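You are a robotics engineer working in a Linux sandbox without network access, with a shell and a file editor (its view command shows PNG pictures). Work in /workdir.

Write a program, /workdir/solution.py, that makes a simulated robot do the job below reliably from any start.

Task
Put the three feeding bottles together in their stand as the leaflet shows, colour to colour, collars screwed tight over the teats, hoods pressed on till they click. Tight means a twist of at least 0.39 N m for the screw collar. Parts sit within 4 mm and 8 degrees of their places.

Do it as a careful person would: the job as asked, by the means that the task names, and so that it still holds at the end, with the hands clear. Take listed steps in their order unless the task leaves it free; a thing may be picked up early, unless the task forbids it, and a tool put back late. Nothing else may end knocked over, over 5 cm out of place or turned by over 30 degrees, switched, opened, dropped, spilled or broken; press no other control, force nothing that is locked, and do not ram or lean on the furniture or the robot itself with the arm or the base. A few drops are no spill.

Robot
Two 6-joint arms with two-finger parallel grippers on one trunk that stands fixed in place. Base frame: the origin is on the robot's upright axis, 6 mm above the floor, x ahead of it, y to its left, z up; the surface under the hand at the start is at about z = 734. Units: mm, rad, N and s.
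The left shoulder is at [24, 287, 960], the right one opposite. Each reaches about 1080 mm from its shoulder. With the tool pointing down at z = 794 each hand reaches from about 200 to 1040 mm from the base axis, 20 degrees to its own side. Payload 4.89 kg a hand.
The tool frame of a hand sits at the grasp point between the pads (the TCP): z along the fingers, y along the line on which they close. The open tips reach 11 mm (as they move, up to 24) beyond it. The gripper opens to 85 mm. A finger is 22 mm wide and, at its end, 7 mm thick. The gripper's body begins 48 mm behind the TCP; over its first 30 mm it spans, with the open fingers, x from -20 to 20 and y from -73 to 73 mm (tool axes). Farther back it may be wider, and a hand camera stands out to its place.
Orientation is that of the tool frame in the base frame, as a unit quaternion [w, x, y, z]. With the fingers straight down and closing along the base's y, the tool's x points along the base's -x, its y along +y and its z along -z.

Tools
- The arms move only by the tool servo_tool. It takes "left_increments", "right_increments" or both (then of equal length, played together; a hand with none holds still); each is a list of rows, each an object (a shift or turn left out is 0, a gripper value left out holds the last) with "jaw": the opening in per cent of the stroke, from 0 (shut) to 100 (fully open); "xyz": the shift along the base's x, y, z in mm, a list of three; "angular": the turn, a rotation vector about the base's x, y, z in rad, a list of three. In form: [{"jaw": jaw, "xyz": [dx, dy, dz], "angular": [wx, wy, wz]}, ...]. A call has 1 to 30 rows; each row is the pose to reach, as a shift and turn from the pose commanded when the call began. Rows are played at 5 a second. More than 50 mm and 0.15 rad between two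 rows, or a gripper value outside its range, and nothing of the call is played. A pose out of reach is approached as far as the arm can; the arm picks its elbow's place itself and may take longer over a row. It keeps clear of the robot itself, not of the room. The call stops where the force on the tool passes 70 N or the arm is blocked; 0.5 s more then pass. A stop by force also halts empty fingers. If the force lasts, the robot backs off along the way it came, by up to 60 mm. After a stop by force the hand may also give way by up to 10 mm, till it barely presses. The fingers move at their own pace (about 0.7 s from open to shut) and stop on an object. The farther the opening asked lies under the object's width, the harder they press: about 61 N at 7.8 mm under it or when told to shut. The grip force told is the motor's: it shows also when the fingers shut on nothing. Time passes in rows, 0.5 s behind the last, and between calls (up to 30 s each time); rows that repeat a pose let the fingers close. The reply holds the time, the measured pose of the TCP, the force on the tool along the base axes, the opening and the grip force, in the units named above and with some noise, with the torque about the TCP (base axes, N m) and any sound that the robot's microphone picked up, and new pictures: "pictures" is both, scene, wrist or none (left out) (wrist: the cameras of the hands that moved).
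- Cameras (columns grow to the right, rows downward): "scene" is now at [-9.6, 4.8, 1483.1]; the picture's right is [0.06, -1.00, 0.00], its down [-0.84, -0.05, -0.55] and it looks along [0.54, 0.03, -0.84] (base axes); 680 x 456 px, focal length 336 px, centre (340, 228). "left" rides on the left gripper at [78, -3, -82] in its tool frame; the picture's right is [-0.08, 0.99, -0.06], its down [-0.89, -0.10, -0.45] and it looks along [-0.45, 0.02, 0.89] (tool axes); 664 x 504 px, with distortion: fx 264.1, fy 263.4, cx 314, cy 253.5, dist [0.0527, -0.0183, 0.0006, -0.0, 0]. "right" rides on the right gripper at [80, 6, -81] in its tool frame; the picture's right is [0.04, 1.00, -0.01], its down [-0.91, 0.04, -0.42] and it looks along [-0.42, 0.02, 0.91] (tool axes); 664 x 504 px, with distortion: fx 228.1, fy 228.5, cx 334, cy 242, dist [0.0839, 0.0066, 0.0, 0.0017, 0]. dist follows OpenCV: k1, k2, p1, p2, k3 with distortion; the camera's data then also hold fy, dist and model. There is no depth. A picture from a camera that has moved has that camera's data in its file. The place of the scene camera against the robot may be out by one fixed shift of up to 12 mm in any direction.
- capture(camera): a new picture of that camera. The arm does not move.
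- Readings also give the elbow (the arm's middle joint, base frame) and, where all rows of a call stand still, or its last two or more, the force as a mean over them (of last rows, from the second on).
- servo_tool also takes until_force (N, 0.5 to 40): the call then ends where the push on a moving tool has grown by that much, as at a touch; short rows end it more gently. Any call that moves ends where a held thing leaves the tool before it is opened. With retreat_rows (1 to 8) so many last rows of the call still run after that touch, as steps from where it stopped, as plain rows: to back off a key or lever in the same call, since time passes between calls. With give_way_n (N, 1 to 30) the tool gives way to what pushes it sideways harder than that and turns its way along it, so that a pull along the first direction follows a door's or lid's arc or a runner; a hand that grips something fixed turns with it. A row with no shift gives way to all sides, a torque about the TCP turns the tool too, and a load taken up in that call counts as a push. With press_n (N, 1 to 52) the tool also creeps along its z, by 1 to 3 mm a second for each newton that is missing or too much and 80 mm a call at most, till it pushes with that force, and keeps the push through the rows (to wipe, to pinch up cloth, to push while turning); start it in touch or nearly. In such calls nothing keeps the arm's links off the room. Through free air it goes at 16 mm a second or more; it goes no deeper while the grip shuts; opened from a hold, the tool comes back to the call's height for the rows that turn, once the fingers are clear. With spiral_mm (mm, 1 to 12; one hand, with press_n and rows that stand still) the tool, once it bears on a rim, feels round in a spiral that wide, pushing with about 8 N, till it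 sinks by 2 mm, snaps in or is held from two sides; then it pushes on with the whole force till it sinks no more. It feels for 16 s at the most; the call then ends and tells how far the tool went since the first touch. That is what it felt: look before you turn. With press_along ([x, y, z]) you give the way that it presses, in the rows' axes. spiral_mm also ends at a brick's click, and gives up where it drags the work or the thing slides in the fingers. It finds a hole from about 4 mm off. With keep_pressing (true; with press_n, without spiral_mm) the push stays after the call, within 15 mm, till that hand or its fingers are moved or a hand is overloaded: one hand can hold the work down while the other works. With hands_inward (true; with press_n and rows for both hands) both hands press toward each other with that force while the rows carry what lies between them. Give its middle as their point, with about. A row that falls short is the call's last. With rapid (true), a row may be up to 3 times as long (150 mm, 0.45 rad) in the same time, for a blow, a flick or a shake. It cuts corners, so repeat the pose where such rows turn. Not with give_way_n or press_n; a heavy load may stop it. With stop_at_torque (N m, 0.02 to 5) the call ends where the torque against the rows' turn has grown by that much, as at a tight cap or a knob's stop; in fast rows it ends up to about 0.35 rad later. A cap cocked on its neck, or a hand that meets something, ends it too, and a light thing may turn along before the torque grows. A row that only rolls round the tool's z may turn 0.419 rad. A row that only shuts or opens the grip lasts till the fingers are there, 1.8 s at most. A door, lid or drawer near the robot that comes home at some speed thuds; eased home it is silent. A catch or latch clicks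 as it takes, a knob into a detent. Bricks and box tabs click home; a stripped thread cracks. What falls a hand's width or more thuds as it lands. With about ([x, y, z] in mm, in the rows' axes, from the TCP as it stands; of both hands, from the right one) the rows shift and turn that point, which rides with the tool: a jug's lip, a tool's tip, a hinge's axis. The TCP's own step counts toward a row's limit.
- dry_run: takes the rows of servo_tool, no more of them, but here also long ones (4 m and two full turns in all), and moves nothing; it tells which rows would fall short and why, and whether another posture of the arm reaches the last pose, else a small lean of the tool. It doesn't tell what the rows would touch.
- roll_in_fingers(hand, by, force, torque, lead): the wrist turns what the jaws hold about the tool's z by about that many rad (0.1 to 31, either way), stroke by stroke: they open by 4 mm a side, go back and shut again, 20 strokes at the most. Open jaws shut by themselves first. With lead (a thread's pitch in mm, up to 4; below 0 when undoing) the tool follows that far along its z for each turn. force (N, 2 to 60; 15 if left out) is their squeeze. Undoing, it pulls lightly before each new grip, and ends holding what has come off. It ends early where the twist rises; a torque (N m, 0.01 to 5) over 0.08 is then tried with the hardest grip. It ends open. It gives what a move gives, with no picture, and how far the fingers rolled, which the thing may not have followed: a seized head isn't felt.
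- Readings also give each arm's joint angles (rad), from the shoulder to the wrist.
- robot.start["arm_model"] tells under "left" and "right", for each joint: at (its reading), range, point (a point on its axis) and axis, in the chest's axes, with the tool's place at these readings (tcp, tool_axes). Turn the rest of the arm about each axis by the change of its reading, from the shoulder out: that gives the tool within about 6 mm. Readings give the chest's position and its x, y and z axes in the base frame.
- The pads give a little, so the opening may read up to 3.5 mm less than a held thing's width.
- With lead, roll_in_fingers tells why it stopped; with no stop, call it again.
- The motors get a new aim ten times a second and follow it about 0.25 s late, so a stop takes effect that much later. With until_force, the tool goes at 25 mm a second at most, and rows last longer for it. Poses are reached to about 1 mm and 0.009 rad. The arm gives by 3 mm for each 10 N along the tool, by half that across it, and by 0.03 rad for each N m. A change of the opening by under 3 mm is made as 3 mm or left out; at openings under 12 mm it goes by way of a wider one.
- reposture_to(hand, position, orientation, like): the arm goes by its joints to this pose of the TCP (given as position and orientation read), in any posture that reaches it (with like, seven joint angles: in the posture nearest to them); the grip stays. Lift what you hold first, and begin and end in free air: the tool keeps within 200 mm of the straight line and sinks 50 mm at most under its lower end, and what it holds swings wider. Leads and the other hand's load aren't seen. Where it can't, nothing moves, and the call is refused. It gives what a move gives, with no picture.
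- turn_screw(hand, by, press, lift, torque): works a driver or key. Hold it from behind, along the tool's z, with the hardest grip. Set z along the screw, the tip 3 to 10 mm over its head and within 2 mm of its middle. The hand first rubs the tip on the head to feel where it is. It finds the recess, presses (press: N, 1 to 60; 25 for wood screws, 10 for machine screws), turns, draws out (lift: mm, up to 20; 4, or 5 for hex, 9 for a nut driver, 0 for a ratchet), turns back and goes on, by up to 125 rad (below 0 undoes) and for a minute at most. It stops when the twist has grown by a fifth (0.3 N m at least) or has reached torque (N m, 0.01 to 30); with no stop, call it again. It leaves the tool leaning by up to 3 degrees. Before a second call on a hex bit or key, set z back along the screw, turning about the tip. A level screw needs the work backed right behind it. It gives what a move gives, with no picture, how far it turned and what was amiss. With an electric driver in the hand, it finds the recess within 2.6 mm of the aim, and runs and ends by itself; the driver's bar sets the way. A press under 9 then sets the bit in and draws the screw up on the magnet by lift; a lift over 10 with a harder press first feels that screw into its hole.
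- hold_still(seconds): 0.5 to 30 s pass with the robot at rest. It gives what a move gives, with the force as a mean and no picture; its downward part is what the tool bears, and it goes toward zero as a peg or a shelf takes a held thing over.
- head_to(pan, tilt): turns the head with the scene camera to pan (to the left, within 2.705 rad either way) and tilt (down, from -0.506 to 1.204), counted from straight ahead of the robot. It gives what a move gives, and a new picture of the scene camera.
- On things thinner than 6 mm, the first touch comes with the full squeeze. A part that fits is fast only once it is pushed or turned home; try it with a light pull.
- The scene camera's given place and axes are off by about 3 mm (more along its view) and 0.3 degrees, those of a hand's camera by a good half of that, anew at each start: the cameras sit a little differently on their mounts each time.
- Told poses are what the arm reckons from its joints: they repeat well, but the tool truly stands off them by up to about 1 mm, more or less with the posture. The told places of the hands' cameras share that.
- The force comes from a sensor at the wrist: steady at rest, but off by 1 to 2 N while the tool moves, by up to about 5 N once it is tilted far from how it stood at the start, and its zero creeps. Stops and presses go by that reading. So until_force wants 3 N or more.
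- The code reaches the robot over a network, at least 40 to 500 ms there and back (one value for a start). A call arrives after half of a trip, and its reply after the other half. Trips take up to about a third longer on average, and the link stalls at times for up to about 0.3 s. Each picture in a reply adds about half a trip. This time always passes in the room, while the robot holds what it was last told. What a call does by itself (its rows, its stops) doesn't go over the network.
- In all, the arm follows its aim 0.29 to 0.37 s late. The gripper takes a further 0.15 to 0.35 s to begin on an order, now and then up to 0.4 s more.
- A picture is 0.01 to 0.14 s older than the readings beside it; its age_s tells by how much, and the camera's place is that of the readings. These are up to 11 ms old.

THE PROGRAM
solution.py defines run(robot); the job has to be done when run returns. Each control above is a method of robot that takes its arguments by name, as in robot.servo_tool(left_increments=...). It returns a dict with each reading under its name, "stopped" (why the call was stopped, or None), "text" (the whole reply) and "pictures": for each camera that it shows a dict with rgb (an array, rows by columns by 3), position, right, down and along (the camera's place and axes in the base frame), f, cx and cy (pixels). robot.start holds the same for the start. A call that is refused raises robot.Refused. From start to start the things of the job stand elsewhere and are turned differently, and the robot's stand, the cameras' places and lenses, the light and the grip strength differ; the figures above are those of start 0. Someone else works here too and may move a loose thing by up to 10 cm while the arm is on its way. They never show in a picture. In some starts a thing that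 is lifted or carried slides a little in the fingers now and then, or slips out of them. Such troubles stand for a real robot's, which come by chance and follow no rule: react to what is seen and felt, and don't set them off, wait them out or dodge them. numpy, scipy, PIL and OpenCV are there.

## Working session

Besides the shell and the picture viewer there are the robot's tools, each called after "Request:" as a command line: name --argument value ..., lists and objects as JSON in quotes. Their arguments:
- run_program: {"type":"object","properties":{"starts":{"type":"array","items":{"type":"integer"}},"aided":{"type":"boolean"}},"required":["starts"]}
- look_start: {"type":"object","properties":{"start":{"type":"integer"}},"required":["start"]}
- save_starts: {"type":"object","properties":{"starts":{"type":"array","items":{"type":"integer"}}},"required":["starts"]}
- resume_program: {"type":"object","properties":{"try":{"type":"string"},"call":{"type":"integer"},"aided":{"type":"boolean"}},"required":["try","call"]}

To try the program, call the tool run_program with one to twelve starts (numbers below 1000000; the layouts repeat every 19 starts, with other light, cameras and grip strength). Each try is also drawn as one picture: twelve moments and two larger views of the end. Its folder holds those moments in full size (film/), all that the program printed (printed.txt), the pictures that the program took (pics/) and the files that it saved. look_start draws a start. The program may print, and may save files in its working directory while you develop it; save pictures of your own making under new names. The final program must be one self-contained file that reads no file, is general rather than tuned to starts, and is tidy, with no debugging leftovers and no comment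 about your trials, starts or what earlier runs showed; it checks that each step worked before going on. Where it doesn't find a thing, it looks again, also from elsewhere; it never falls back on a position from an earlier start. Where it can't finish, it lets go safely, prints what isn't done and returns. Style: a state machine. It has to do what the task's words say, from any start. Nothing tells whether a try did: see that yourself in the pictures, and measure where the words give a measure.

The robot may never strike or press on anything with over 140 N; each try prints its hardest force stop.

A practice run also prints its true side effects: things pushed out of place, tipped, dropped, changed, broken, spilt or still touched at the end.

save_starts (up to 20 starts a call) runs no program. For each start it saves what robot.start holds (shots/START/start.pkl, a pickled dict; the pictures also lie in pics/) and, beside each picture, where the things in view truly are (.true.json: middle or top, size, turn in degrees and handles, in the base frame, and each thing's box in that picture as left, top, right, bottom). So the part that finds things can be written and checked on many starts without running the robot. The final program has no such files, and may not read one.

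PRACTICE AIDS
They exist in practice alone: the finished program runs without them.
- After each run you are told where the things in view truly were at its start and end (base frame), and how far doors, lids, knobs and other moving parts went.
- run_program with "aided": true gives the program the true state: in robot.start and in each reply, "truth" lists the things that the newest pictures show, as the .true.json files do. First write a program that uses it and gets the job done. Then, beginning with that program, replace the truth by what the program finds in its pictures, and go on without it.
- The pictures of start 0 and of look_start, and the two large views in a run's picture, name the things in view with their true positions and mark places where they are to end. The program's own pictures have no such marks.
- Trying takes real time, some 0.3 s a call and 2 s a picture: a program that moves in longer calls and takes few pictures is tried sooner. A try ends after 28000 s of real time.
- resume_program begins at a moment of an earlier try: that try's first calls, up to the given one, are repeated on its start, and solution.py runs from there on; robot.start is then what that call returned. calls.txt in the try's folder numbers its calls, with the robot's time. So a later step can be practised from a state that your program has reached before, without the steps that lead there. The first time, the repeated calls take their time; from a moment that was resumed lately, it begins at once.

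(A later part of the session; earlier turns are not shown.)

```bash
cd /workdir && cat src/25_stand* src/27_leaflet* src/30_shape* src/35_part*
```

```text
# ---------------------------------------------------------------- the stand

@dataclass
class Stand:
    """The stand's pose: the middle of its foot, which lies on the table, its turn and its scale."""
    foot: np.ndarray
    yaw: float
    scale: float

    @classmethod
    def of(cls, values):
        return cls(np.array(values[:3]), values[3], values[4])

    def values(self):
        return np.array([*self.foot, self.yaw, self.scale])

    def axes(self):
        return np.array([heading(self.yaw), heading(self.yaw + np.pi / 2), UP])

    def to_base(self, local):
        return self.foot + self.scale * np.asarray(local) @ self.axes()

    def to_local(self, points):
        return (points - self.foot) @ self.axes().T / self.scale

    def well(self, colour, height=0.0):
        return self.to_base([WELL_X[colour], WELL_Y, height])

    def distance(self, points):
        """How far the points are from the stand's block."""
        local = self.to_local(points)
        beyond = np.concatenate([np.abs(local[..., :2]) - STAND_HALF, local[..., 2:] - STAND_HEIGHT], axis=-1)
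        return self.scale * box_distance(beyond)


class StandModel:
    """The stand's edges, dots and empty wells. Parameters: those of Stand, then perhaps a camera's mount error."""
    HALO = 0.0

    def __init__(self, filled=()):
        self.rings = [self.ring(colour, x, DOT_Y, DOT_RADIUS, 16, 4.0) for colour, x in WELL_X.items()]
        self.rings += [self.ring("dark", x, WELL_Y, WELL_RADIUS, 37, 6.0)
                       for colour, x in WELL_X.items() if colour not in filled]

    @staticmethod
    def ring(channel, x, y, radius, count, steepness):
        out = heading(np.arange(count) * 2 * np.pi / count)
        return Outline(channel, [x, y, STAND_HEIGHT] + radius * out, np.cross(UP, out), out, steepness)

    def outlines(self, values, view):
        stand, lines = Stand.of(values), list(self.rings)
        for k, sign in product((0, 1), (1, -1)):
            out, along = sign * np.eye(3)[k], np.eye(3)[1 - k]
            height = STAND_HEIGHT if stand.to_local(view.position) @ out < STAND_HALF[k] else 0.0
            steps = np.arange(4 - STAND_HALF[1 - k], STAND_HALF[1 - k] - 3, 6.0)[:, None]
            points = STAND_HALF[k] * out + steps * along + height * UP
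            lines.append(Outline("light", points[~view.hides(stand.to_base(points))], along, out, 8.0))
        return lines

    @staticmethod
    def project(values, view, points):
        return view.project(Stand.of(values).to_base(points), values[5:] if len(values) > 5 else None)


def level_grid(middle, half, cell):
    """Points in a level rectangle: rows run along y, columns along x."""
    x, y = np.meshgrid(np.arange(-half[0], half[0] + 1, cell), np.arange(-half[1], half[1] + 1, cell))
    return middle + np.stack([x, y, np.zeros_like(x)], axis=-1)


def usual_light(view, grid):
    """The median brightness of a view over a grid of points."""
    pixels = view.project(grid)
    return np.median(np.append(view.sample(view.light, pixels)[view.shows(pixels)], 1.0))


def stand_guesses(view, middle, half, scales=(0.92, 1.0, 1.08)):
    """Rough poses of the stand within a rectangle on the table, the likeliest first."""
    cell, border = 4.0, 176.0
    grid = level_grid(middle + STAND_HEIGHT * UP, np.add(half, border), cell)
    table = usual_light(view, level_grid(middle, half, 20.0))
    plan = np.log(np.clip(view.sample(view.light, view.project(grid), table) / table, 0.9, 3.0))
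    patch = level_grid(np.zeros(3), (border, border), cell)
    guesses = []
    for scale, yaw in product(scales, np.arange(0, np.pi, np.pi / 36)):
        local = Stand(np.zeros(3), yaw, scale).to_local(patch)
        outside = (np.abs(local[..., :2]) - STAND_HALF).max(axis=-1)
        in_well = np.min([np.hypot(local[..., 0] - x, local[..., 1]) for x in WELL_X.values()], axis=0) < WELL_RADIUS
        match = correlate(plan, (outside < 0) - 0.6 * in_well, outside < 22)
        row, column = np.unravel_index(match.argmax(), match.shape)
        foot = at_height(grid[row + len(patch) // 2, column + len(patch) // 2], middle[2])
        guesses.append((float(match.max()), Stand(foot, yaw, scale)))
    distinct = []
    for match, stand in sorted(guesses, key=lambda guess: -guess[0]):
        if match > 0.4 and all(level_distance(stand.foot, other.foot) > 120 for other in distinct):
            distinct.append(stand)
    return distinct


def match_stand(view, guess, spread, filled=()):
    """The stand's pose in a close view, tried both ways round, and the share of it that fits."""
    fits = [fit_outlines(StandModel(filled), [view], replace(guess, yaw=guess.yaw + turn).values(), spread,
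                         (12, 8, 5, 3, 2)) for turn in (0.0, np.pi)]
    values, share = max(fits, key=lambda fit: fit[1])
    return Stand.of(values), share


def triangulate_stand(views, guess):
    """The stand's pose from a view from above, with its height from a second view."""
    eye = views[0].position
    guesses = stand_guesses(views[0], guess.foot, (120, 120))
    stand, _ = match_stand(views[0], guesses[0] if guesses else guess, [20, 20, 0, 0.2, 0.1])
    fits = [fit_outlines(StandModel(), views[:2], [*eye + k * (stand.foot - eye), stand.yaw, k * stand.scale],
                         [5, 5, 5, 0.05, 0.03], (6, 3)) for k in np.linspace(0.88, 1.12, 13)]
    return Stand.of(max(fits, key=lambda fit: fit[1])[0])


@dataclass
class Leaflet:
    """The card that leans back on the table: the middle of its front edge, the way it leans, and half its width."""
    foot: np.ndarray
    yaw: float
    half_width: float
    DEPTH, HEIGHT, LEAN = 230.0, 300.0, 0.5

    def to_local(self, points):
        return (points - self.foot) @ np.array([heading(self.yaw), heading(self.yaw + np.pi / 2), UP]).T

    def distance(self, points):
        back, aside, up = np.moveaxis(self.to_local(points), -1, 0)
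        before = up * np.sin(self.LEAN) - back * np.cos(self.LEAN)
        profile = np.max([before, back - self.DEPTH, up - self.HEIGHT], axis=0)
        return box_distance(np.stack([profile, np.abs(aside) - self.half_width], axis=-1)) - 5


def find_leaflet(view, stand):
    """The leaflet, found by its bright front edge and corners against the table, or None."""
    cell, half = 6.0, np.array([222.0, 300.0])
    grid = level_grid(stand.foot + (200, 0, 0), half + (210, 360), cell)
    patch = level_grid(np.zeros(3), half, cell)
    table = usual_light(view, level_grid(stand.foot, (250, 400), 20.0))
    plan = np.log(np.clip(view.sample(view.light, view.project(grid), table) / table, 1.0, 2.0))
    plan[stand.distance(grid) < 25] = 0.0
    best, leaflet = 0.5, None
    for half_width, yaw in product(np.arange(170, 241, 10.0), np.radians(np.arange(-36, 37, 3))):
        back, aside, _ = np.moveaxis(Leaflet(np.zeros(3), yaw, half_width).to_local(patch), -1, 0)
        beyond = np.abs(aside) - half_width
        match = correlate(plan, (back > 0) & (beyond < 0), (np.abs(back - 10) < 50) & (beyond < 50))
        if match.max() > best:
            row, column = np.unravel_index(match.argmax(), match.shape)
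            foot = grid[row + patch.shape[0] // 2, column + patch.shape[1] // 2]
            best, leaflet = match.max(), Leaflet(foot, yaw, half_width)
    return leaflet


# ---------------------------------------------------------------- the parts

class Shape:
    """A body of revolution at scale 1.

    Its corners are (radius, height) pairs that run outwards along the foot, up the outside
    and back in. bands lists the faces that have the part's colour, if not all do.
    """

    def __init__(self, corners, bands=None):
        self.corners = np.array(corners, float)
        self.radius, self.height = self.corners.max(axis=0)
        self.faces = np.diff(self.corners, axis=0)
        self.normals = unit(self.faces[:, ::-1] * [1, -1])
        self.levels = (self.normals * self.corners[:-1]).sum(axis=1)
        self.bands = np.arange(len(self.faces)) if bands is None else np.array(bands)
        rims = [(radius * out + height * UP, np.cross(UP, out)) for radius, height in self.corners[1:] if radius > 0
                for out in heading(np.linspace(0, 2 * np.pi, 8 + int(2 * radius), endpoint=False))]
        self.rims = np.array(rims)

    def face_seen(self, eye, points):
        """The face that the ray from the eye through each point meets first, or -1."""
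        rays = unit(points - eye)[:, None, :]
        across, up = self.normals.T
        rest = self.levels - up * eye[2]
        square, mixed = (rays[..., :2] ** 2).sum(axis=-1), rays[..., :2] @ eye[:2]
        a = across ** 2 * square - (up * rays[..., 2]) ** 2 + 1e-12
        b = across ** 2 * mixed + up * rays[..., 2] * rest
        c = across ** 2 * (eye[:2] @ eye[:2]) - rest ** 2
        root = np.sqrt(np.maximum(b * b - a * c, 0))
        depth = np.stack([(-b - root) / a, (-b + root) / a])
        r = np.sqrt(np.abs(square * depth ** 2 + 2 * mixed * depth + eye[:2] @ eye[:2])) - self.corners[:-1, 0]
        z = eye[2] + depth * rays[..., 2] - self.corners[:-1, 1]
        along = (r * self.faces[:, 0] + z * self.faces[:, 1]) / (self.faces ** 2).sum(axis=1)
        met = (depth > 0) & (np.abs(r * across + z * up) < 0.01) & (np.abs(along - 0.5) <= 0.5)
        depth = np.where(met, depth, np.inf).min(axis=0)
        return np.where(met.any(axis=(0, 2)), depth.argmin(axis=1), -1)

    def coloured(self, eye, points):
        return np.isin(self.face_seen(eye, points), self.bands)

    def edges(self, eye, width):
        """Points, tangents and outward normals where the colour ends, for at least this width on both sides."""
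        candidates = [self.rims]
        for corner, face, (across, up), level in zip(self.corners, self.faces, self.normals, self.levels):
            grazing = (level - up * eye[2]) / (across * np.hypot(eye[0], eye[1]) + 1e-9)
            if abs(grazing) < 1:
                steps = corner + np.linspace(0, 1, 2 + int(np.linalg.norm(face) / 2.5))[1:-1, None] * face
                for out in heading(np.arctan2(eye[1], eye[0]) + np.arccos(grazing) * np.array([1, -1])):
                    points = steps @ [out, UP]
                    candidates.append(np.stack(np.broadcast_arrays(points, unit(face @ [out, UP])), axis=1))
        points, tangents = np.concatenate(candidates).transpose(1, 0, 2)
        normals = unit(np.cross(tangents, points - eye))
        for step in (0.03, width):
            side = 1.0 * self.coloured(eye, points - step * normals) - self.coloured(eye, points + step * normals)
            points, tangents, normals = (v[side != 0] for v in (points, tangents, normals * side[:, None]))
        return points, tangents, normals


SHAPES = {
    "bottle": Shape([(0, 0), (27.0, 0), (27.3, 4.5), (27.2, 15.0), (27.3, 67.4), (27.5, 70.0), (23.1, 75.5),
                     (21.1, 78.0), (20.5, 95.0), (0, 95.0)], bands=(2, 4, 5)),
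    "teat": Shape([(0, 0), (16.0, 0), (16.0, 5.6), (20.3, 5.6), (20.4, 8.3), (14.0, 8.3), (14.0, 21.0),
                   (6.4, 29.8), (4.8, 37.0), (6.0, 41.6), (3.5, 46.3), (0, 46.3)]),
    "collar": Shape([(22.0, 0), (27.0, 0), (27.1, 16.9), (23.1, 16.9), (23.1, 21.6), (21.6, 23.3), (18.6, 23.0),
                     (15.2, 15.5), (22.0, 15.0), (22.0, 0)]),
    "hood": Shape([(0, 0), (26.4, 0), (26.5, 30.0), (23.7, 39.8), (13.5, 46.4), (0, 46.4)]),
}


@dataclass(eq=False)
class Part:
    """A part and its pose: the middle of its foot, and its axis from the foot to the top."""
    kind: str
    colour: str
    scale: float
    foot: np.ndarray
    axis: np.ndarray = field(default_factory=UP.copy)

    @property
    def shape(self):
        return SHAPES[self.kind]

    @property
    def radius(self):
        return self.scale * self.shape.radius

    @property
    def height(self):
        return self.scale * self.shape.height

    @property
    def middle(self):
        return self.foot + self.axis * self.height / 2

    @property
    def tilt(self):
        return float(np.arccos(np.clip(self.axis[2], -1, 1)))

    def extent(self, sign):
        """The height of its highest (1) or lowest (-1) point."""
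        reach = self.shape.corners @ [np.sin(self.tilt), sign * self.axis[2]]
        return self.foot[2] + sign * self.scale * reach.max()

    def resting(self, place, axis=UP):
        """The same part with its middle over a place, lying on that place's level."""
        turned = replace(self, foot=place - axis * self.height / 2, axis=axis)
        return replace(turned, foot=turned.foot + (place[2] - turned.extent(-1)) * UP)

    def axes(self):
        side = unit(np.cross(self.axis, np.eye(3)[np.abs(self.axis).argmin()]))
        return np.array([side, np.cross(self.axis, side), self.axis])

    def to_local(self, points):
        return (points - self.foot) @ self.axes().T / self.scale

    def distance(self, points):
        """How far the points are from the cylinder round the part."""
        along = (points - self.middle) @ self.axis
        across = np.sqrt(np.abs(((points - self.middle) ** 2).sum(axis=-1) - along ** 2))
        return box_distance(np.stack([across - self.radius, np.abs(along) - self.height / 2], axis=-1))

    def spheres(self):
        """Small spheres along the rims of that cylinder."""
        ring = (self.radius - 5) * heading(np.arange(8) * np.pi / 4) @ self.axes()
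        centres = np.vstack([self.foot + height * self.axis + ring for height in (5, self.height - 5)])
        return np.column_stack([centres, np.full(len(centres), 6.0)])


class PartModel:
    """A part's coloured outline. Parameters: a shift, and a turn about the pivot, in the given axes.

    squash is the share of its width, along the second of these axes, that a grip leaves it.
    Edges within core of its axis are left out, as where a teat fills a collar.
    """
    HALO = 0.7

    def __init__(self, part, axes=np.eye(3), pivot=None, squash=1.0, core=0.0):
        self.part, self.axes, self.core = part, axes, core
        self.pivot = part.middle if pivot is None else pivot
        self.squash = axes.T @ np.diag([1.0, squash, 1.0]) @ axes

    def turn(self, values):
        return Rotation.from_rotvec(values[3:] @ self.axes).as_matrix()

    def moved(self, values, points):
        return (points - self.pivot) @ self.squash @ self.turn(values).T + self.pivot + values[:3] @ self.axes

    def posed(self, values):
        return replace(self.part, foot=self.moved(values, self.part.foot), axis=self.turn(values) @ self.part.axis)

    def outlines(self, values, view):
        part, own = self.part, self.part.axes()
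        eye = (view.position - self.pivot - values[:3] @ self.axes) @ self.turn(values) @ np.linalg.inv(self.squash)
        width = min(2.5 / view.pixels_per_mm(part.middle), 4.0)
        points, tangents, outwards = part.shape.edges(part.to_local(eye + self.pivot), width)
        seen = np.hypot(points[:, 0], points[:, 1]) >= self.core
        points = part.foot + part.scale * points @ own
        seen &= ~view.hides(self.moved(values, points))
        return [Outline(part.colour, points[seen], tangents[seen] @ own, outwards[seen] @ own, 2.0)]

    def project(self, values, view, points):
        return view.project(self.moved(values, points))

    def fit(self, views, spread, reaches=(6, 4, 2, 2)):
        """The part as the pictures show it, and the share of its outline that fits."""
        values, share = fit_outlines(self, views, np.zeros(6), spread, reaches)
        return self.posed(values), share


def fit_upright(part, views, rise=0.0):
    """A part in the stand as the pictures show it, and the share of its outline that fits."""
    return PartModel(part, core=20.0 * (part.kind == "collar")).fit(views, (4, 4, rise, 0, 0, 0), (8, 5, 3, 2))


def compare(part, view, slack=0.0):
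    """How like the picture the part is, at the best place within slack on its level, and the part there."""
    cell = 2.5
    sight = unit(part.middle - view.position)
    across = unit(np.cross(sight, view.axes[1]))
    own, more = int((np.hypot(part.radius, part.height / 2) + 8) / cell), int(slack / cell)
    steps = cell * np.arange(-own - more, own + more + 1)
    grid = part.middle + np.stack(np.meshgrid(steps, steps), axis=-1) @ [across, np.cross(sight, across)]
    inner = grid[more:len(grid) - more, more:len(grid) - more]
    faces = part.shape.face_seen(part.to_local(view.position), part.to_local(inner).reshape(-1, 3))
    faces = faces.reshape(inner.shape[:2])
    seen = view.sees(inner)
    if seen[faces >= 0].sum() <= 0.7 * (faces >= 0).sum():
        return None, part
    window = cv2.dilate(np.uint8(faces >= 0), cv2.getStructuringElement(cv2.MORPH_ELLIPSE, (9, 9))) * seen
    pattern = cv2.GaussianBlur(np.float32(np.isin(faces, part.shape.bands)), (0, 0), 0.6)
    tint = cv2.GaussianBlur(view.sample(view.tint(part.colour), view.project(grid)), (0, 0), 0.5)
    match = correlate(tint, pattern, window)
    row, column = np.unravel_index(match.argmax(), match.shape)
    middle = view.on_level(view.project(grid[row + own, column + own]), part.middle[2])
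    return float(match.max()), replace(part, foot=part.foot + middle - part.middle)


def likeness(part, views):
    """How like the part is in the views that show it. The worst third may have it covered, and is left out."""
    scores = [compare(part, view)[0] for view in views if view.sees(part.middle)]
    scores = sorted(score for score in scores if score is not None)
    return float(np.mean(scores[len(scores) // 3:])) if len(scores) > 1 else 0.85 * sum(scores)


def resting_axes(kind):
    """The ways in which a part can lie, upright first, as one list of axes for each tilt."""
    return [[np.cos(tilt) * UP + np.sin(tilt) * heading(yaw)
             for yaw in np.linspace(0, 2 * np.pi, 12 if np.sin(tilt) > 0.1 else 1, endpoint=False)]
            for tilt in np.radians(RESTING_TILTS[kind])]


def sightings(wanted, views, stand, known):
    """Loose parts like the wanted ones that the views show and no known part explains, the likeliest first."""
    table = stand.foot[2]
    blobs = [(view, colour, pixel) for view in views for colour in HUES
             if any(part.colour == colour for part in wanted) for pixel in view.blobs(colour, table + 25)]
    blobs.sort(key=lambda blob: abs(level_distance(blob[0].on_level(blob[2], table), blob[0].position) - 120))
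    found = []
    for view, colour, pixel in blobs:
        ray = np.linspace(view.on_level(pixel, table), view.on_level(pixel, table + 160), 40)
        sure = known + [part for score, part in found if score > 0.87]
        if not on_table(ray[0]) or any(p.colour == colour and p.distance(ray).min() < 2 for p in sure):
            continue
        for part in {part.kind: part for part in wanted if part.colour == colour}.values():
            for axes in resting_axes(part.kind):
                tries = []
                for axis in axes:
                    level = part.resting(ray[0], axis).middle[2]
                    guess = part.resting(at_height(view.on_level(pixel, level), table), axis)
                    tries.append(compare(guess, view, part.height / 2.5))
                score, guess = max(tries, key=lambda one: one[0] or 0)
                if (score or 0) > 0.55:
                    showing = [other for other in views if other.sees(guess.middle)]
                    guess, _ = PartModel(guess).fit(showing, [5, 5, 0, 0, 0, 0.2], (6, 3, 2))
                    found.append((likeness(guess, showing), guess))
    return sorted((one for one in found if one[0] > 0.6), key=first, reverse=True)


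def find_parts(wanted, views, stand, known):
    """The likeliest sighting of each wanted part, no two of them in one place."""
    missing, parts = [(part.kind, part.colour) for part in wanted], []
    for _, part in sightings(wanted, views, stand, known):
        if (part.kind, part.colour) in missing and all(other.distance(part.middle) > 5 for other in parts):
            missing.remove((part.kind, part.colour))
            parts.append(part)
    return parts


def closest_pose(rough, views, stand):
    """The pose that fits close views of a part best, however it lies, or None if it is not there."""
    guesses = [part for _, part in sightings([rough], views, stand, []) if level_distance(part.middle, rough.middle) < 35]
    fits = []
    for guess in [rough] + guesses[:6]:
        resting, share = PartModel(guess).fit(views, [5, 5, 0, 0, 0, 0.2], (8, 4, 2, 2))
        fits.append((share + 0.1, resting))
        leaning, share = PartModel(resting).fit(views, [5, 5, 5, 0.2, 0.2, 0.2], (8, 6, 4, 2, 2))
        fits.append((share, leaning))
    share, part = max(fits, key=first)
    return part if share > 0.5 else None
```

```bash
cd /workdir && cat src/40_arm* src/45_grasp* src/50_bench*
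```

```text
# ---------------------------------------------------------------- moving an arm

class Arm:
    """One arm: its moves, its grip, its camera and the part that it carries."""

    def __init__(self, robot, side, readings):
        self.robot, self.side, self.readings = robot, side, readings
        self.linkage = Linkage(np.add(readings["arm_model"][side]["point"][0], readings["chest position"]))
        self.mount_error = np.zeros(6)
        self.load = None
        self.heard_snap = False

    def reading(self, name):
        return np.array(self.readings[f"{self.side}_{name}"], float)

    @property
    def hand(self):
        axes = Rotation.from_quat(np.roll(self.reading("orientation"), -1)).as_matrix().T
        return Hand(self.reading("position"), axes, float(np.clip(self.reading("finger_gap"), 0, FULL_GAP)))

    @property
    def twist(self):
        """The torque on the tool about the upright."""
        return float(self.reading("torque")[2])

    def servo(self, rows, **options):
        """Play rows. Returns whether the call ended at a touch or twist that was asked for."""
        reply = self.robot.servo_tool(**{f"{self.side}_increments": rows}, **options)
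        self.readings.update(reply)
        sounds = [line for line in reply["text"].splitlines() if "heard" in line]
        self.heard_snap |= any("snap" in line or "click" in line for line in sounds)
        stopped = reply.get("stopped")
        if stopped and "left the tool" in stopped or self.load is not None and not self.grips(self.load):
            self.load = None
            raise Setback("a part slipped out of the fingers")
        if stopped and not options.keys() & {"until_force", "stop_at_torque", "press_n"}:
            raise Setback(f"the {self.side} arm {stopped}")
        return bool(stopped)

    def rows_to(self, poses):
        here = self.hand
        return [{"xyz": (pose.position - here.position).tolist(),
                 "angular": Rotation.from_matrix(pose.axes.T @ here.axes).as_rotvec().tolist()} for pose in poses]

    def follow(self, poses, **options):
        """Go through the poses, in as few calls as their number and their turn allow."""
        while poses:
            rows = list(takewhile(lambda row: np.linalg.norm(row["angular"]) < 2.9, self.rows_to(poses[:30])))
            if self.servo(rows, **options):
                return True
            poses = poses[len(rows):]
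            if poses:
                poses = self.line(self.hand, poses[0]) + poses[1:]
        return False

    def line(self, start, goal, step=42.0):
        """Poses that lead straight to the goal, turning the way that the wrist's range allows."""
        begin, end = (np.array([*pose.position, self.linkage.unwound_yaw(pose), pose.pitch]) for pose in (start, goal))
        count = max(np.linalg.norm((end - begin)[:3]) / step, np.linalg.norm((end - begin)[3:]) / 0.135, 1)
        return [Hand.at(pose[:3], *pose[3:], goal.gap) for pose in np.linspace(begin, end, int(np.ceil(count)) + 1)[1:]]

    def move(self, goal, step=42.0, **options):
        return self.follow(self.line(self.hand, goal, step), **options)

    def feel_to(self, goal, step=5.0):
        """Go slowly to the goal or to the first touch. Returns how much of the way is left."""
        self.move(goal, step, until_force=4.0 if step < 3 else 6.0)
        return float(np.linalg.norm(goal.position - self.hand.position))

    def press(self, force, rows, **options):
        self.servo([{"xyz": [0.0, 0.0, 0.0]}] * rows, press_n=force, press_along=[0.0, 0.0, -1.0], **options)

    def ease(self):
        """Take the push off whatever the tool bears on."""
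        push = self.reading("contact_force")[2]
        if push > 5:
            self.servo([{"xyz": [0.0, 0.0, 0.3 * push]}])

    def grip(self, gap):
        self.servo([{"jaw": float(np.clip(100 * gap / FULL_GAP, 0, 100))}])

    def grips(self, part):
        return self.reading("gripper_force") > 1.5 and self.hand.gap > 0.6 * part.radius

    def open_to(self, gap):
        self.load = None
        if abs(self.hand.gap - gap) > 2.5:
            self.grip(gap)

    def look(self):
        self.servo([{"xyz": [0.0, 0.0, 0.0]}], pictures="wrist")
        return View(self.readings["pictures"][self.side], self.hand, self.mount_error)

    def within_reach(self, hand):
        """The pose, shifted on its level towards the middle of the arm's range as far as need be."""
        out = (hand.position - self.linkage.base) * [1, 1, 0]
        way = 550 * unit(out) - out
        shifted = (hand.shifted(share * way) for share in np.linspace(0, 1, 40))
        return next((pose for pose in shifted if self.linkage.slack(pose) >= 0), hand)

    def take_up(self, part):
        """Note a part as gripped. The pads have centred it between them."""
        load = in_hand(part, self.hand)
        self.load = replace(load, foot=load.foot * [1, 0, 1], axis=unit(load.axis * [1, 0, 1]))

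    def spheres(self, hand):
        load = [] if self.load is None else [carried(self.load, hand).spheres()]
        return np.vstack([self.linkage.spheres(hand), *load])


# ---------------------------------------------------------------- grasps

def in_hand(part, hand):
    """The part in the tool's frame."""
    return replace(part, foot=hand.to_local(part.foot), axis=hand.axes @ part.axis)


def carried(load, hand):
    """A part given in the tool's frame, in the base frame."""
    return replace(load, foot=hand.to_base(load.foot), axis=load.axis @ hand.axes)


def fit_in_hand(load, view, start, reaches):
    """How a load has slid and turned between the pads, and the share of its outline that then fits."""
    hand = view.hand
    squash = min(hand.gap / (29.2 * load.scale), 1.0) if load.kind == "teat" else 1.0
    model = PartModel(carried(load, hand), hand.axes, hand.to_base(12 * UP), squash)
    guess = model.posed(np.array([start[0], 0, start[1], 0, start[2], 0]))
    part, share = PartModel(guess, hand.axes, model.pivot, squash).fit([view], [4, 1, 4, 0, 0.08, 0], reaches)
    return share, in_hand(part, hand)


def seen_in_hand(load, view):
    """The load as it now sits in the fingers, or None if the picture does not tell."""
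    fits = []
    for slide, turn in product((0, -4, 4, -8, 8), (0, -0.17, 0.17)):
        share, seen = fit_in_hand(load, view, (slide, slide, turn), (8, 5, 3, 2, 2))
        fits.append((share + 0.05 * (slide == turn == 0), seen))
        if share > 0.85:
            break
    share, seen = max(fits, key=first)
    return seen if share > 0.5 else None


def has_slid(load, view):
    share, seen = fit_in_hand(load, view, np.zeros(3), (6, 3, 2))
    return share < 0.35 or abs(seen.foot[0] - load.foot[0]) > 1.5 or abs(seen.foot[2] - load.foot[2]) > 3


def upright_pitch(load):
    """The pitch of the hand at which its load is upright."""
    return float(np.arctan2(-load.axis[0], -load.axis[2]))


def delivering(load, foot, yaw, pitch=None):
    """The pose of the hand that brings its load's foot to a place, opened as for letting go."""
    hand = Hand.at(foot, yaw, upright_pitch(load) if pitch is None else pitch, open_gap(load))
    return hand.shifted(foot - carried(load, hand).foot)


def open_gap(part):
    return 2 * part.radius + 13


def end_grasp(part, yaw, pitch=0.0):
    """The grasp along a part's axis: a bottle by its neck, a teat just over its flange."""
    height = {"bottle": 78 * part.scale + 22, "teat": 10 * part.scale + 23, "collar": 23.0, "hood": 28.0}[part.kind]
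    return Hand.at(part.foot + height * part.axis, yaw, pitch, open_gap(part))


def turning_grasp(collar, yaw):
    """The grasp for screwing a collar down to this place, high enough to clear the holding hand."""
    return end_grasp(collar, yaw).shifted(3 * UP)


def slanting_grasp(part, yaw, pitch):
    """A grasp of a part that has tipped over, with the fingertips just clear of what it lies on."""
    hand = Hand.at(part.foot, yaw, pitch, open_gap(part))
    height = {"bottle": 45 - 18 * part.axis @ hand.axes[2], "teat": 13.0, "collar": 9.0, "hood": 17.0}[part.kind]
    centre = part.foot + height * part.scale * part.axis
    tips = centre[2] - finger_reach(1.3 * part.radius) * np.cos(pitch) - 11 * abs(np.sin(pitch))
    back = max(6.0, (part.extent(-1) + 2.0 - tips) / np.cos(pitch))
    return replace(hand, position=centre - back * hand.axes[2])


def setting_down_pitch(load):
    """The pitch at which to set a load down: upright if that can be, else on its side."""
    upright = upright_pitch(load)
    if abs(upright - np.clip(upright, *PITCH_RANGE)) > 0.4:
        upright -= np.sign(upright) * np.pi / 2
    return float(np.clip(upright, *PITCH_RANGE))


def grasps(part):
    """Ways to take a part, each with a cost for how far it is from setting the part upright with ease."""
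    yaws = np.arange(0, 2 * np.pi, np.pi / 12)
    if part.tilt < 0.1:
        return [(end_grasp(part, yaw), 0.0) for yaw in yaws]
    lean = np.arctan2(part.axis[1], part.axis[0])
    if part.tilt < 0.6:
        return [(end_grasp(part, lean, -part.tilt), 0.0), (end_grasp(part, lean + np.pi, part.tilt), 0.0)]
    ways = []
    for yaw, pitch in product(yaws if part.tilt > 3.0 else (lean, lean + np.pi), np.linspace(*PITCH_RANGE, 15)):
        hand = slanting_grasp(part, yaw, pitch)
        load = in_hand(part, hand)
        final = setting_down_pitch(load)
        left = abs(upright_pitch(load) - final)
        ways.append((hand, 25 * left + 6 * (pitch + 0.2) ** 2 + 6 * (final + 0.2) ** 2))
    return ways


# ---------------------------------------------------------------- what is known, and plans

class Bench:
    """What is known of the things on the table, and which steps are done."""

    def __init__(self):
        self.stand = None
        self.leaflet = None
        self.loose = []
        self.area = None
        self.progress = dict.fromkeys(COLOURS, 0)

    @property
    def table(self):
        return TABLE_GUESS if self.stand is None else self.stand.foot[2]

    def place(self, step, colour):
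        """The part of a step, where that step leaves it."""
        kind = PART_OF.get(step, step)
        return Part(kind, "amber" if kind == "teat" else colour, self.stand.scale,
                    self.stand.well(colour, FOOT_HEIGHT[step]))

    def fitted(self, colours=COLOURS):
        return [self.place(step, colour) for colour in colours for step in STEPS[:self.progress[colour]]]

    def filled(self):
        return [colour for colour in COLOURS if self.progress[colour]]

    def pending(self):
        return [(step, colour) for index, step in enumerate(STEPS) for colour in COLOURS
                if index >= self.progress[colour]]

    def wanted(self):
        return [self.place(step, colour) for step, colour in self.pending() if step in SHAPES]

    def things(self, but=None):
        """All obstacles, but for a part and whatever shares its place."""
        parts = [part for part in self.loose + self.fitted()
                 if but is None or level_distance(part.middle, but.middle) > 20]
        return parts + [thing for thing in (self.stand, self.leaflet) if thing is not None]

    def clearance(self, spheres, things):
        """The least room between spheres and things. All but the fingers must clear the table, too."""
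        centres, radii = spheres[:, :3], spheres[:, 3]
        over_table = np.where(radii > 15, centres[:, 2] - self.table, np.inf)
        return float((np.min([over_table] + [thing.distance(centres) for thing in things], axis=0) - radii).min())

    def merit(self, arm, hand, things):
        """How good a pose is for its room and its reach."""
        slack = min(arm.linkage.slack(hand), arm.linkage.slack(hand.shifted(45 * UP)))
        if slack < 0:
            return -np.inf
        room = self.clearance(arm.linkage.spheres(hand), things)
        twist = abs(wrap(hand.yaw - arm.linkage.azimuth(hand)))
        return min(room, 20.0) + 3 * min(room - 3, 0.0) + min(slack, 50.0) / 5 - 2 * twist

    def route(self, arm, goal, other):
        """Poses from where the hand is to the goal, or to the nearest roomy place over it."""
        things, others = self.things(), other.spheres(other.hand)
        floor = max([part.extent(1) for part in self.loose], default=self.table) + 15
        line = [arm.hand] + arm.line(arm.hand, replace(goal, gap=max(goal.gap, arm.hand.gap)))
        heights = []
        for hand in line:
            while hand.position[2] < self.table + 430:
                spheres = arm.spheres(arm.within_reach(hand))
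                if min(self.clearance(spheres, things), gap_between(spheres, others)) > 20 \
                        and (spheres[:, 2] - spheres[:, 3]).min() > floor:
                    break
                hand = hand.shifted(8 * UP)
            heights.append(hand.position[2])
        heights[1:-1] = np.max([heights[:-2], heights[1:-1], heights[2:]], axis=0)
        heights = np.minimum(np.maximum.accumulate(heights), np.maximum.accumulate(heights[::-1])[::-1])
        poses = [arm.hand]
        for hand, z in zip(line, heights):
            poses += arm.line(poses[-1], arm.within_reach(replace(hand, position=at_height(hand.position, z))), 48.0)
        return poses[1:]

    def best_delivery(self, arm, load, place):
        """The merit and the pose with which an arm best brings its load to a place."""
        things = self.things(but=place)
        poses = [delivering(load, place.foot, yaw) for yaw in self.stand.yaw + np.arange(0, 2 * np.pi, np.pi / 8)]
        return max(((self.merit(arm, pose, things), pose) for pose in poses), key=first)

    def best_grasp(self, arm, part):
        things = self.things(but=part)
        return max(((self.merit(arm, hand, things) - cost, hand) for hand, cost in grasps(part)), key=first)

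    def carry_merit(self, arm, part, place):
        """How well an arm can take a part and bring it to its place; much less if it has to hand it on."""
        delivery, _ = self.best_delivery(arm, in_hand(place, end_grasp(place, 0.0)), place)
        return self.best_grasp(arm, part)[0] + max(delivery, -40.0) * (1.0 if part.tilt < 0.6 else 0.05)

    def free_spot(self, arm, takers, off_stand):
        """The pose in which to set a load down on the table, so far off the stand and in a taker's reach."""
        things, pitch = self.things(), setting_down_pitch(arm.load)
        spots = level_grid(self.stand.foot, (400, 600), 25.0).reshape(-1, 3)
        spots = spots[self.stand.distance(spots) > off_stand]
        inside = np.array([cv2.pointPolygonTest(self.area, (x, y), True) for x, y, _ in spots.tolist()])
        room = np.min([thing.distance(spots + 10 * UP) for thing in things], axis=0)
        worth = (np.minimum(room, 85) + np.minimum(inside, 60) / 2
                 - np.linalg.norm(spots - arm.hand.position, axis=1) / 15) / 3
        ways = []
        for index in np.argsort(-worth):
            spot = spots[index]
            if inside[index] < 0 or room[index] < 45 or not any(reaches(taker, spot) for taker in takers):
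                continue
            for yaw in np.arange(0, 2 * np.pi, np.pi / 6):
                hand = delivering(arm.load, spot, yaw, pitch)
                part = carried(arm.load, hand)
                hand = hand.shifted(part.resting(spot, part.axis).foot - part.foot)
                if np.isfinite(merit := self.merit(arm, hand, things)):
                    ways.append((merit + worth[index], hand))
            if len(ways) > 300:
                break
        if not ways:
            raise Setback("there is no room to set a part down")
        return max(ways, key=first)[1]

    def screwing_plans(self, arms, colour, things):
        """Ways for one hand to hold a bottle from the side while the other turns its collar, the best first."""
        collar, plans = self.place("tighten", colour), []
        for holder, turner in (arms, arms[::-1]):
            middle = turner.linkage.azimuth(turning_grasp(collar, 0.0))
            turns = [turning_grasp(collar, yaw) for yaw in middle + np.arange(-2.8, 2.81, 0.2)]
            if turner.linkage.slack(turns[len(turns) // 2].shifted(70 * UP)) < 0:
                continue
            turning = [turner.linkage.spheres(hand) for hand in turns]
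            free = np.array([self.clearance(spheres, things) for spheres in turning])
            for yaw, (pitch, height) in product(self.stand.yaw + np.arange(0, 2 * np.pi, np.pi / 18), HOLDS):
                hold = Hand.at(self.stand.well(colour, height), yaw, np.radians(pitch), open_gap(collar))
                hold = hold.shifted(-10 * hold.axes[2])
                slack = min(holder.linkage.slack(hold), holder.linkage.slack(hold.shifted(140 * UP)))
                if slack < 0:
                    continue
                holding = holder.linkage.spheres(hold)
                room = self.clearance(holding[holding[:, 3] > 9], things)
                if room < 3:
                    continue
                between = np.minimum([gap_between(holding, spheres) for spheres in turning], free)
                for steps in (8, 6, 4):
                    least = np.lib.stride_tricks.sliding_window_view(between, steps + 1).min(axis=1)
                    if least.max() > 3:
                        merit = min(room, 20.0) + 2 * min(least.max(), 12.0) + min(slack, 60.0) / 6 + 2 * steps
                        plan = ScrewingPlan(holder, hold, turner, turns[least.argmax() + steps].yaw, 0.2 * steps)
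                        plans.append((merit, plan))
        return [plan for _, plan in sorted(plans, key=first, reverse=True)]


@dataclass
class ScrewingPlan:
    """Who holds the bottle and how, who turns, and from which yaw and how far each stroke goes."""
    holder: Arm
    hold: Hand
    turner: Arm
    yaw: float
    stroke: float


def reaches(arm, spot):
    """Whether an arm can work from above at a spot with some ease."""
    low = Hand.at(spot + 20 * UP, 0.0)
    low = low.turned(arm.linkage.azimuth(low))
    return min(arm.linkage.slack(low), arm.linkage.slack(low.shifted(190 * UP))) > 30
```

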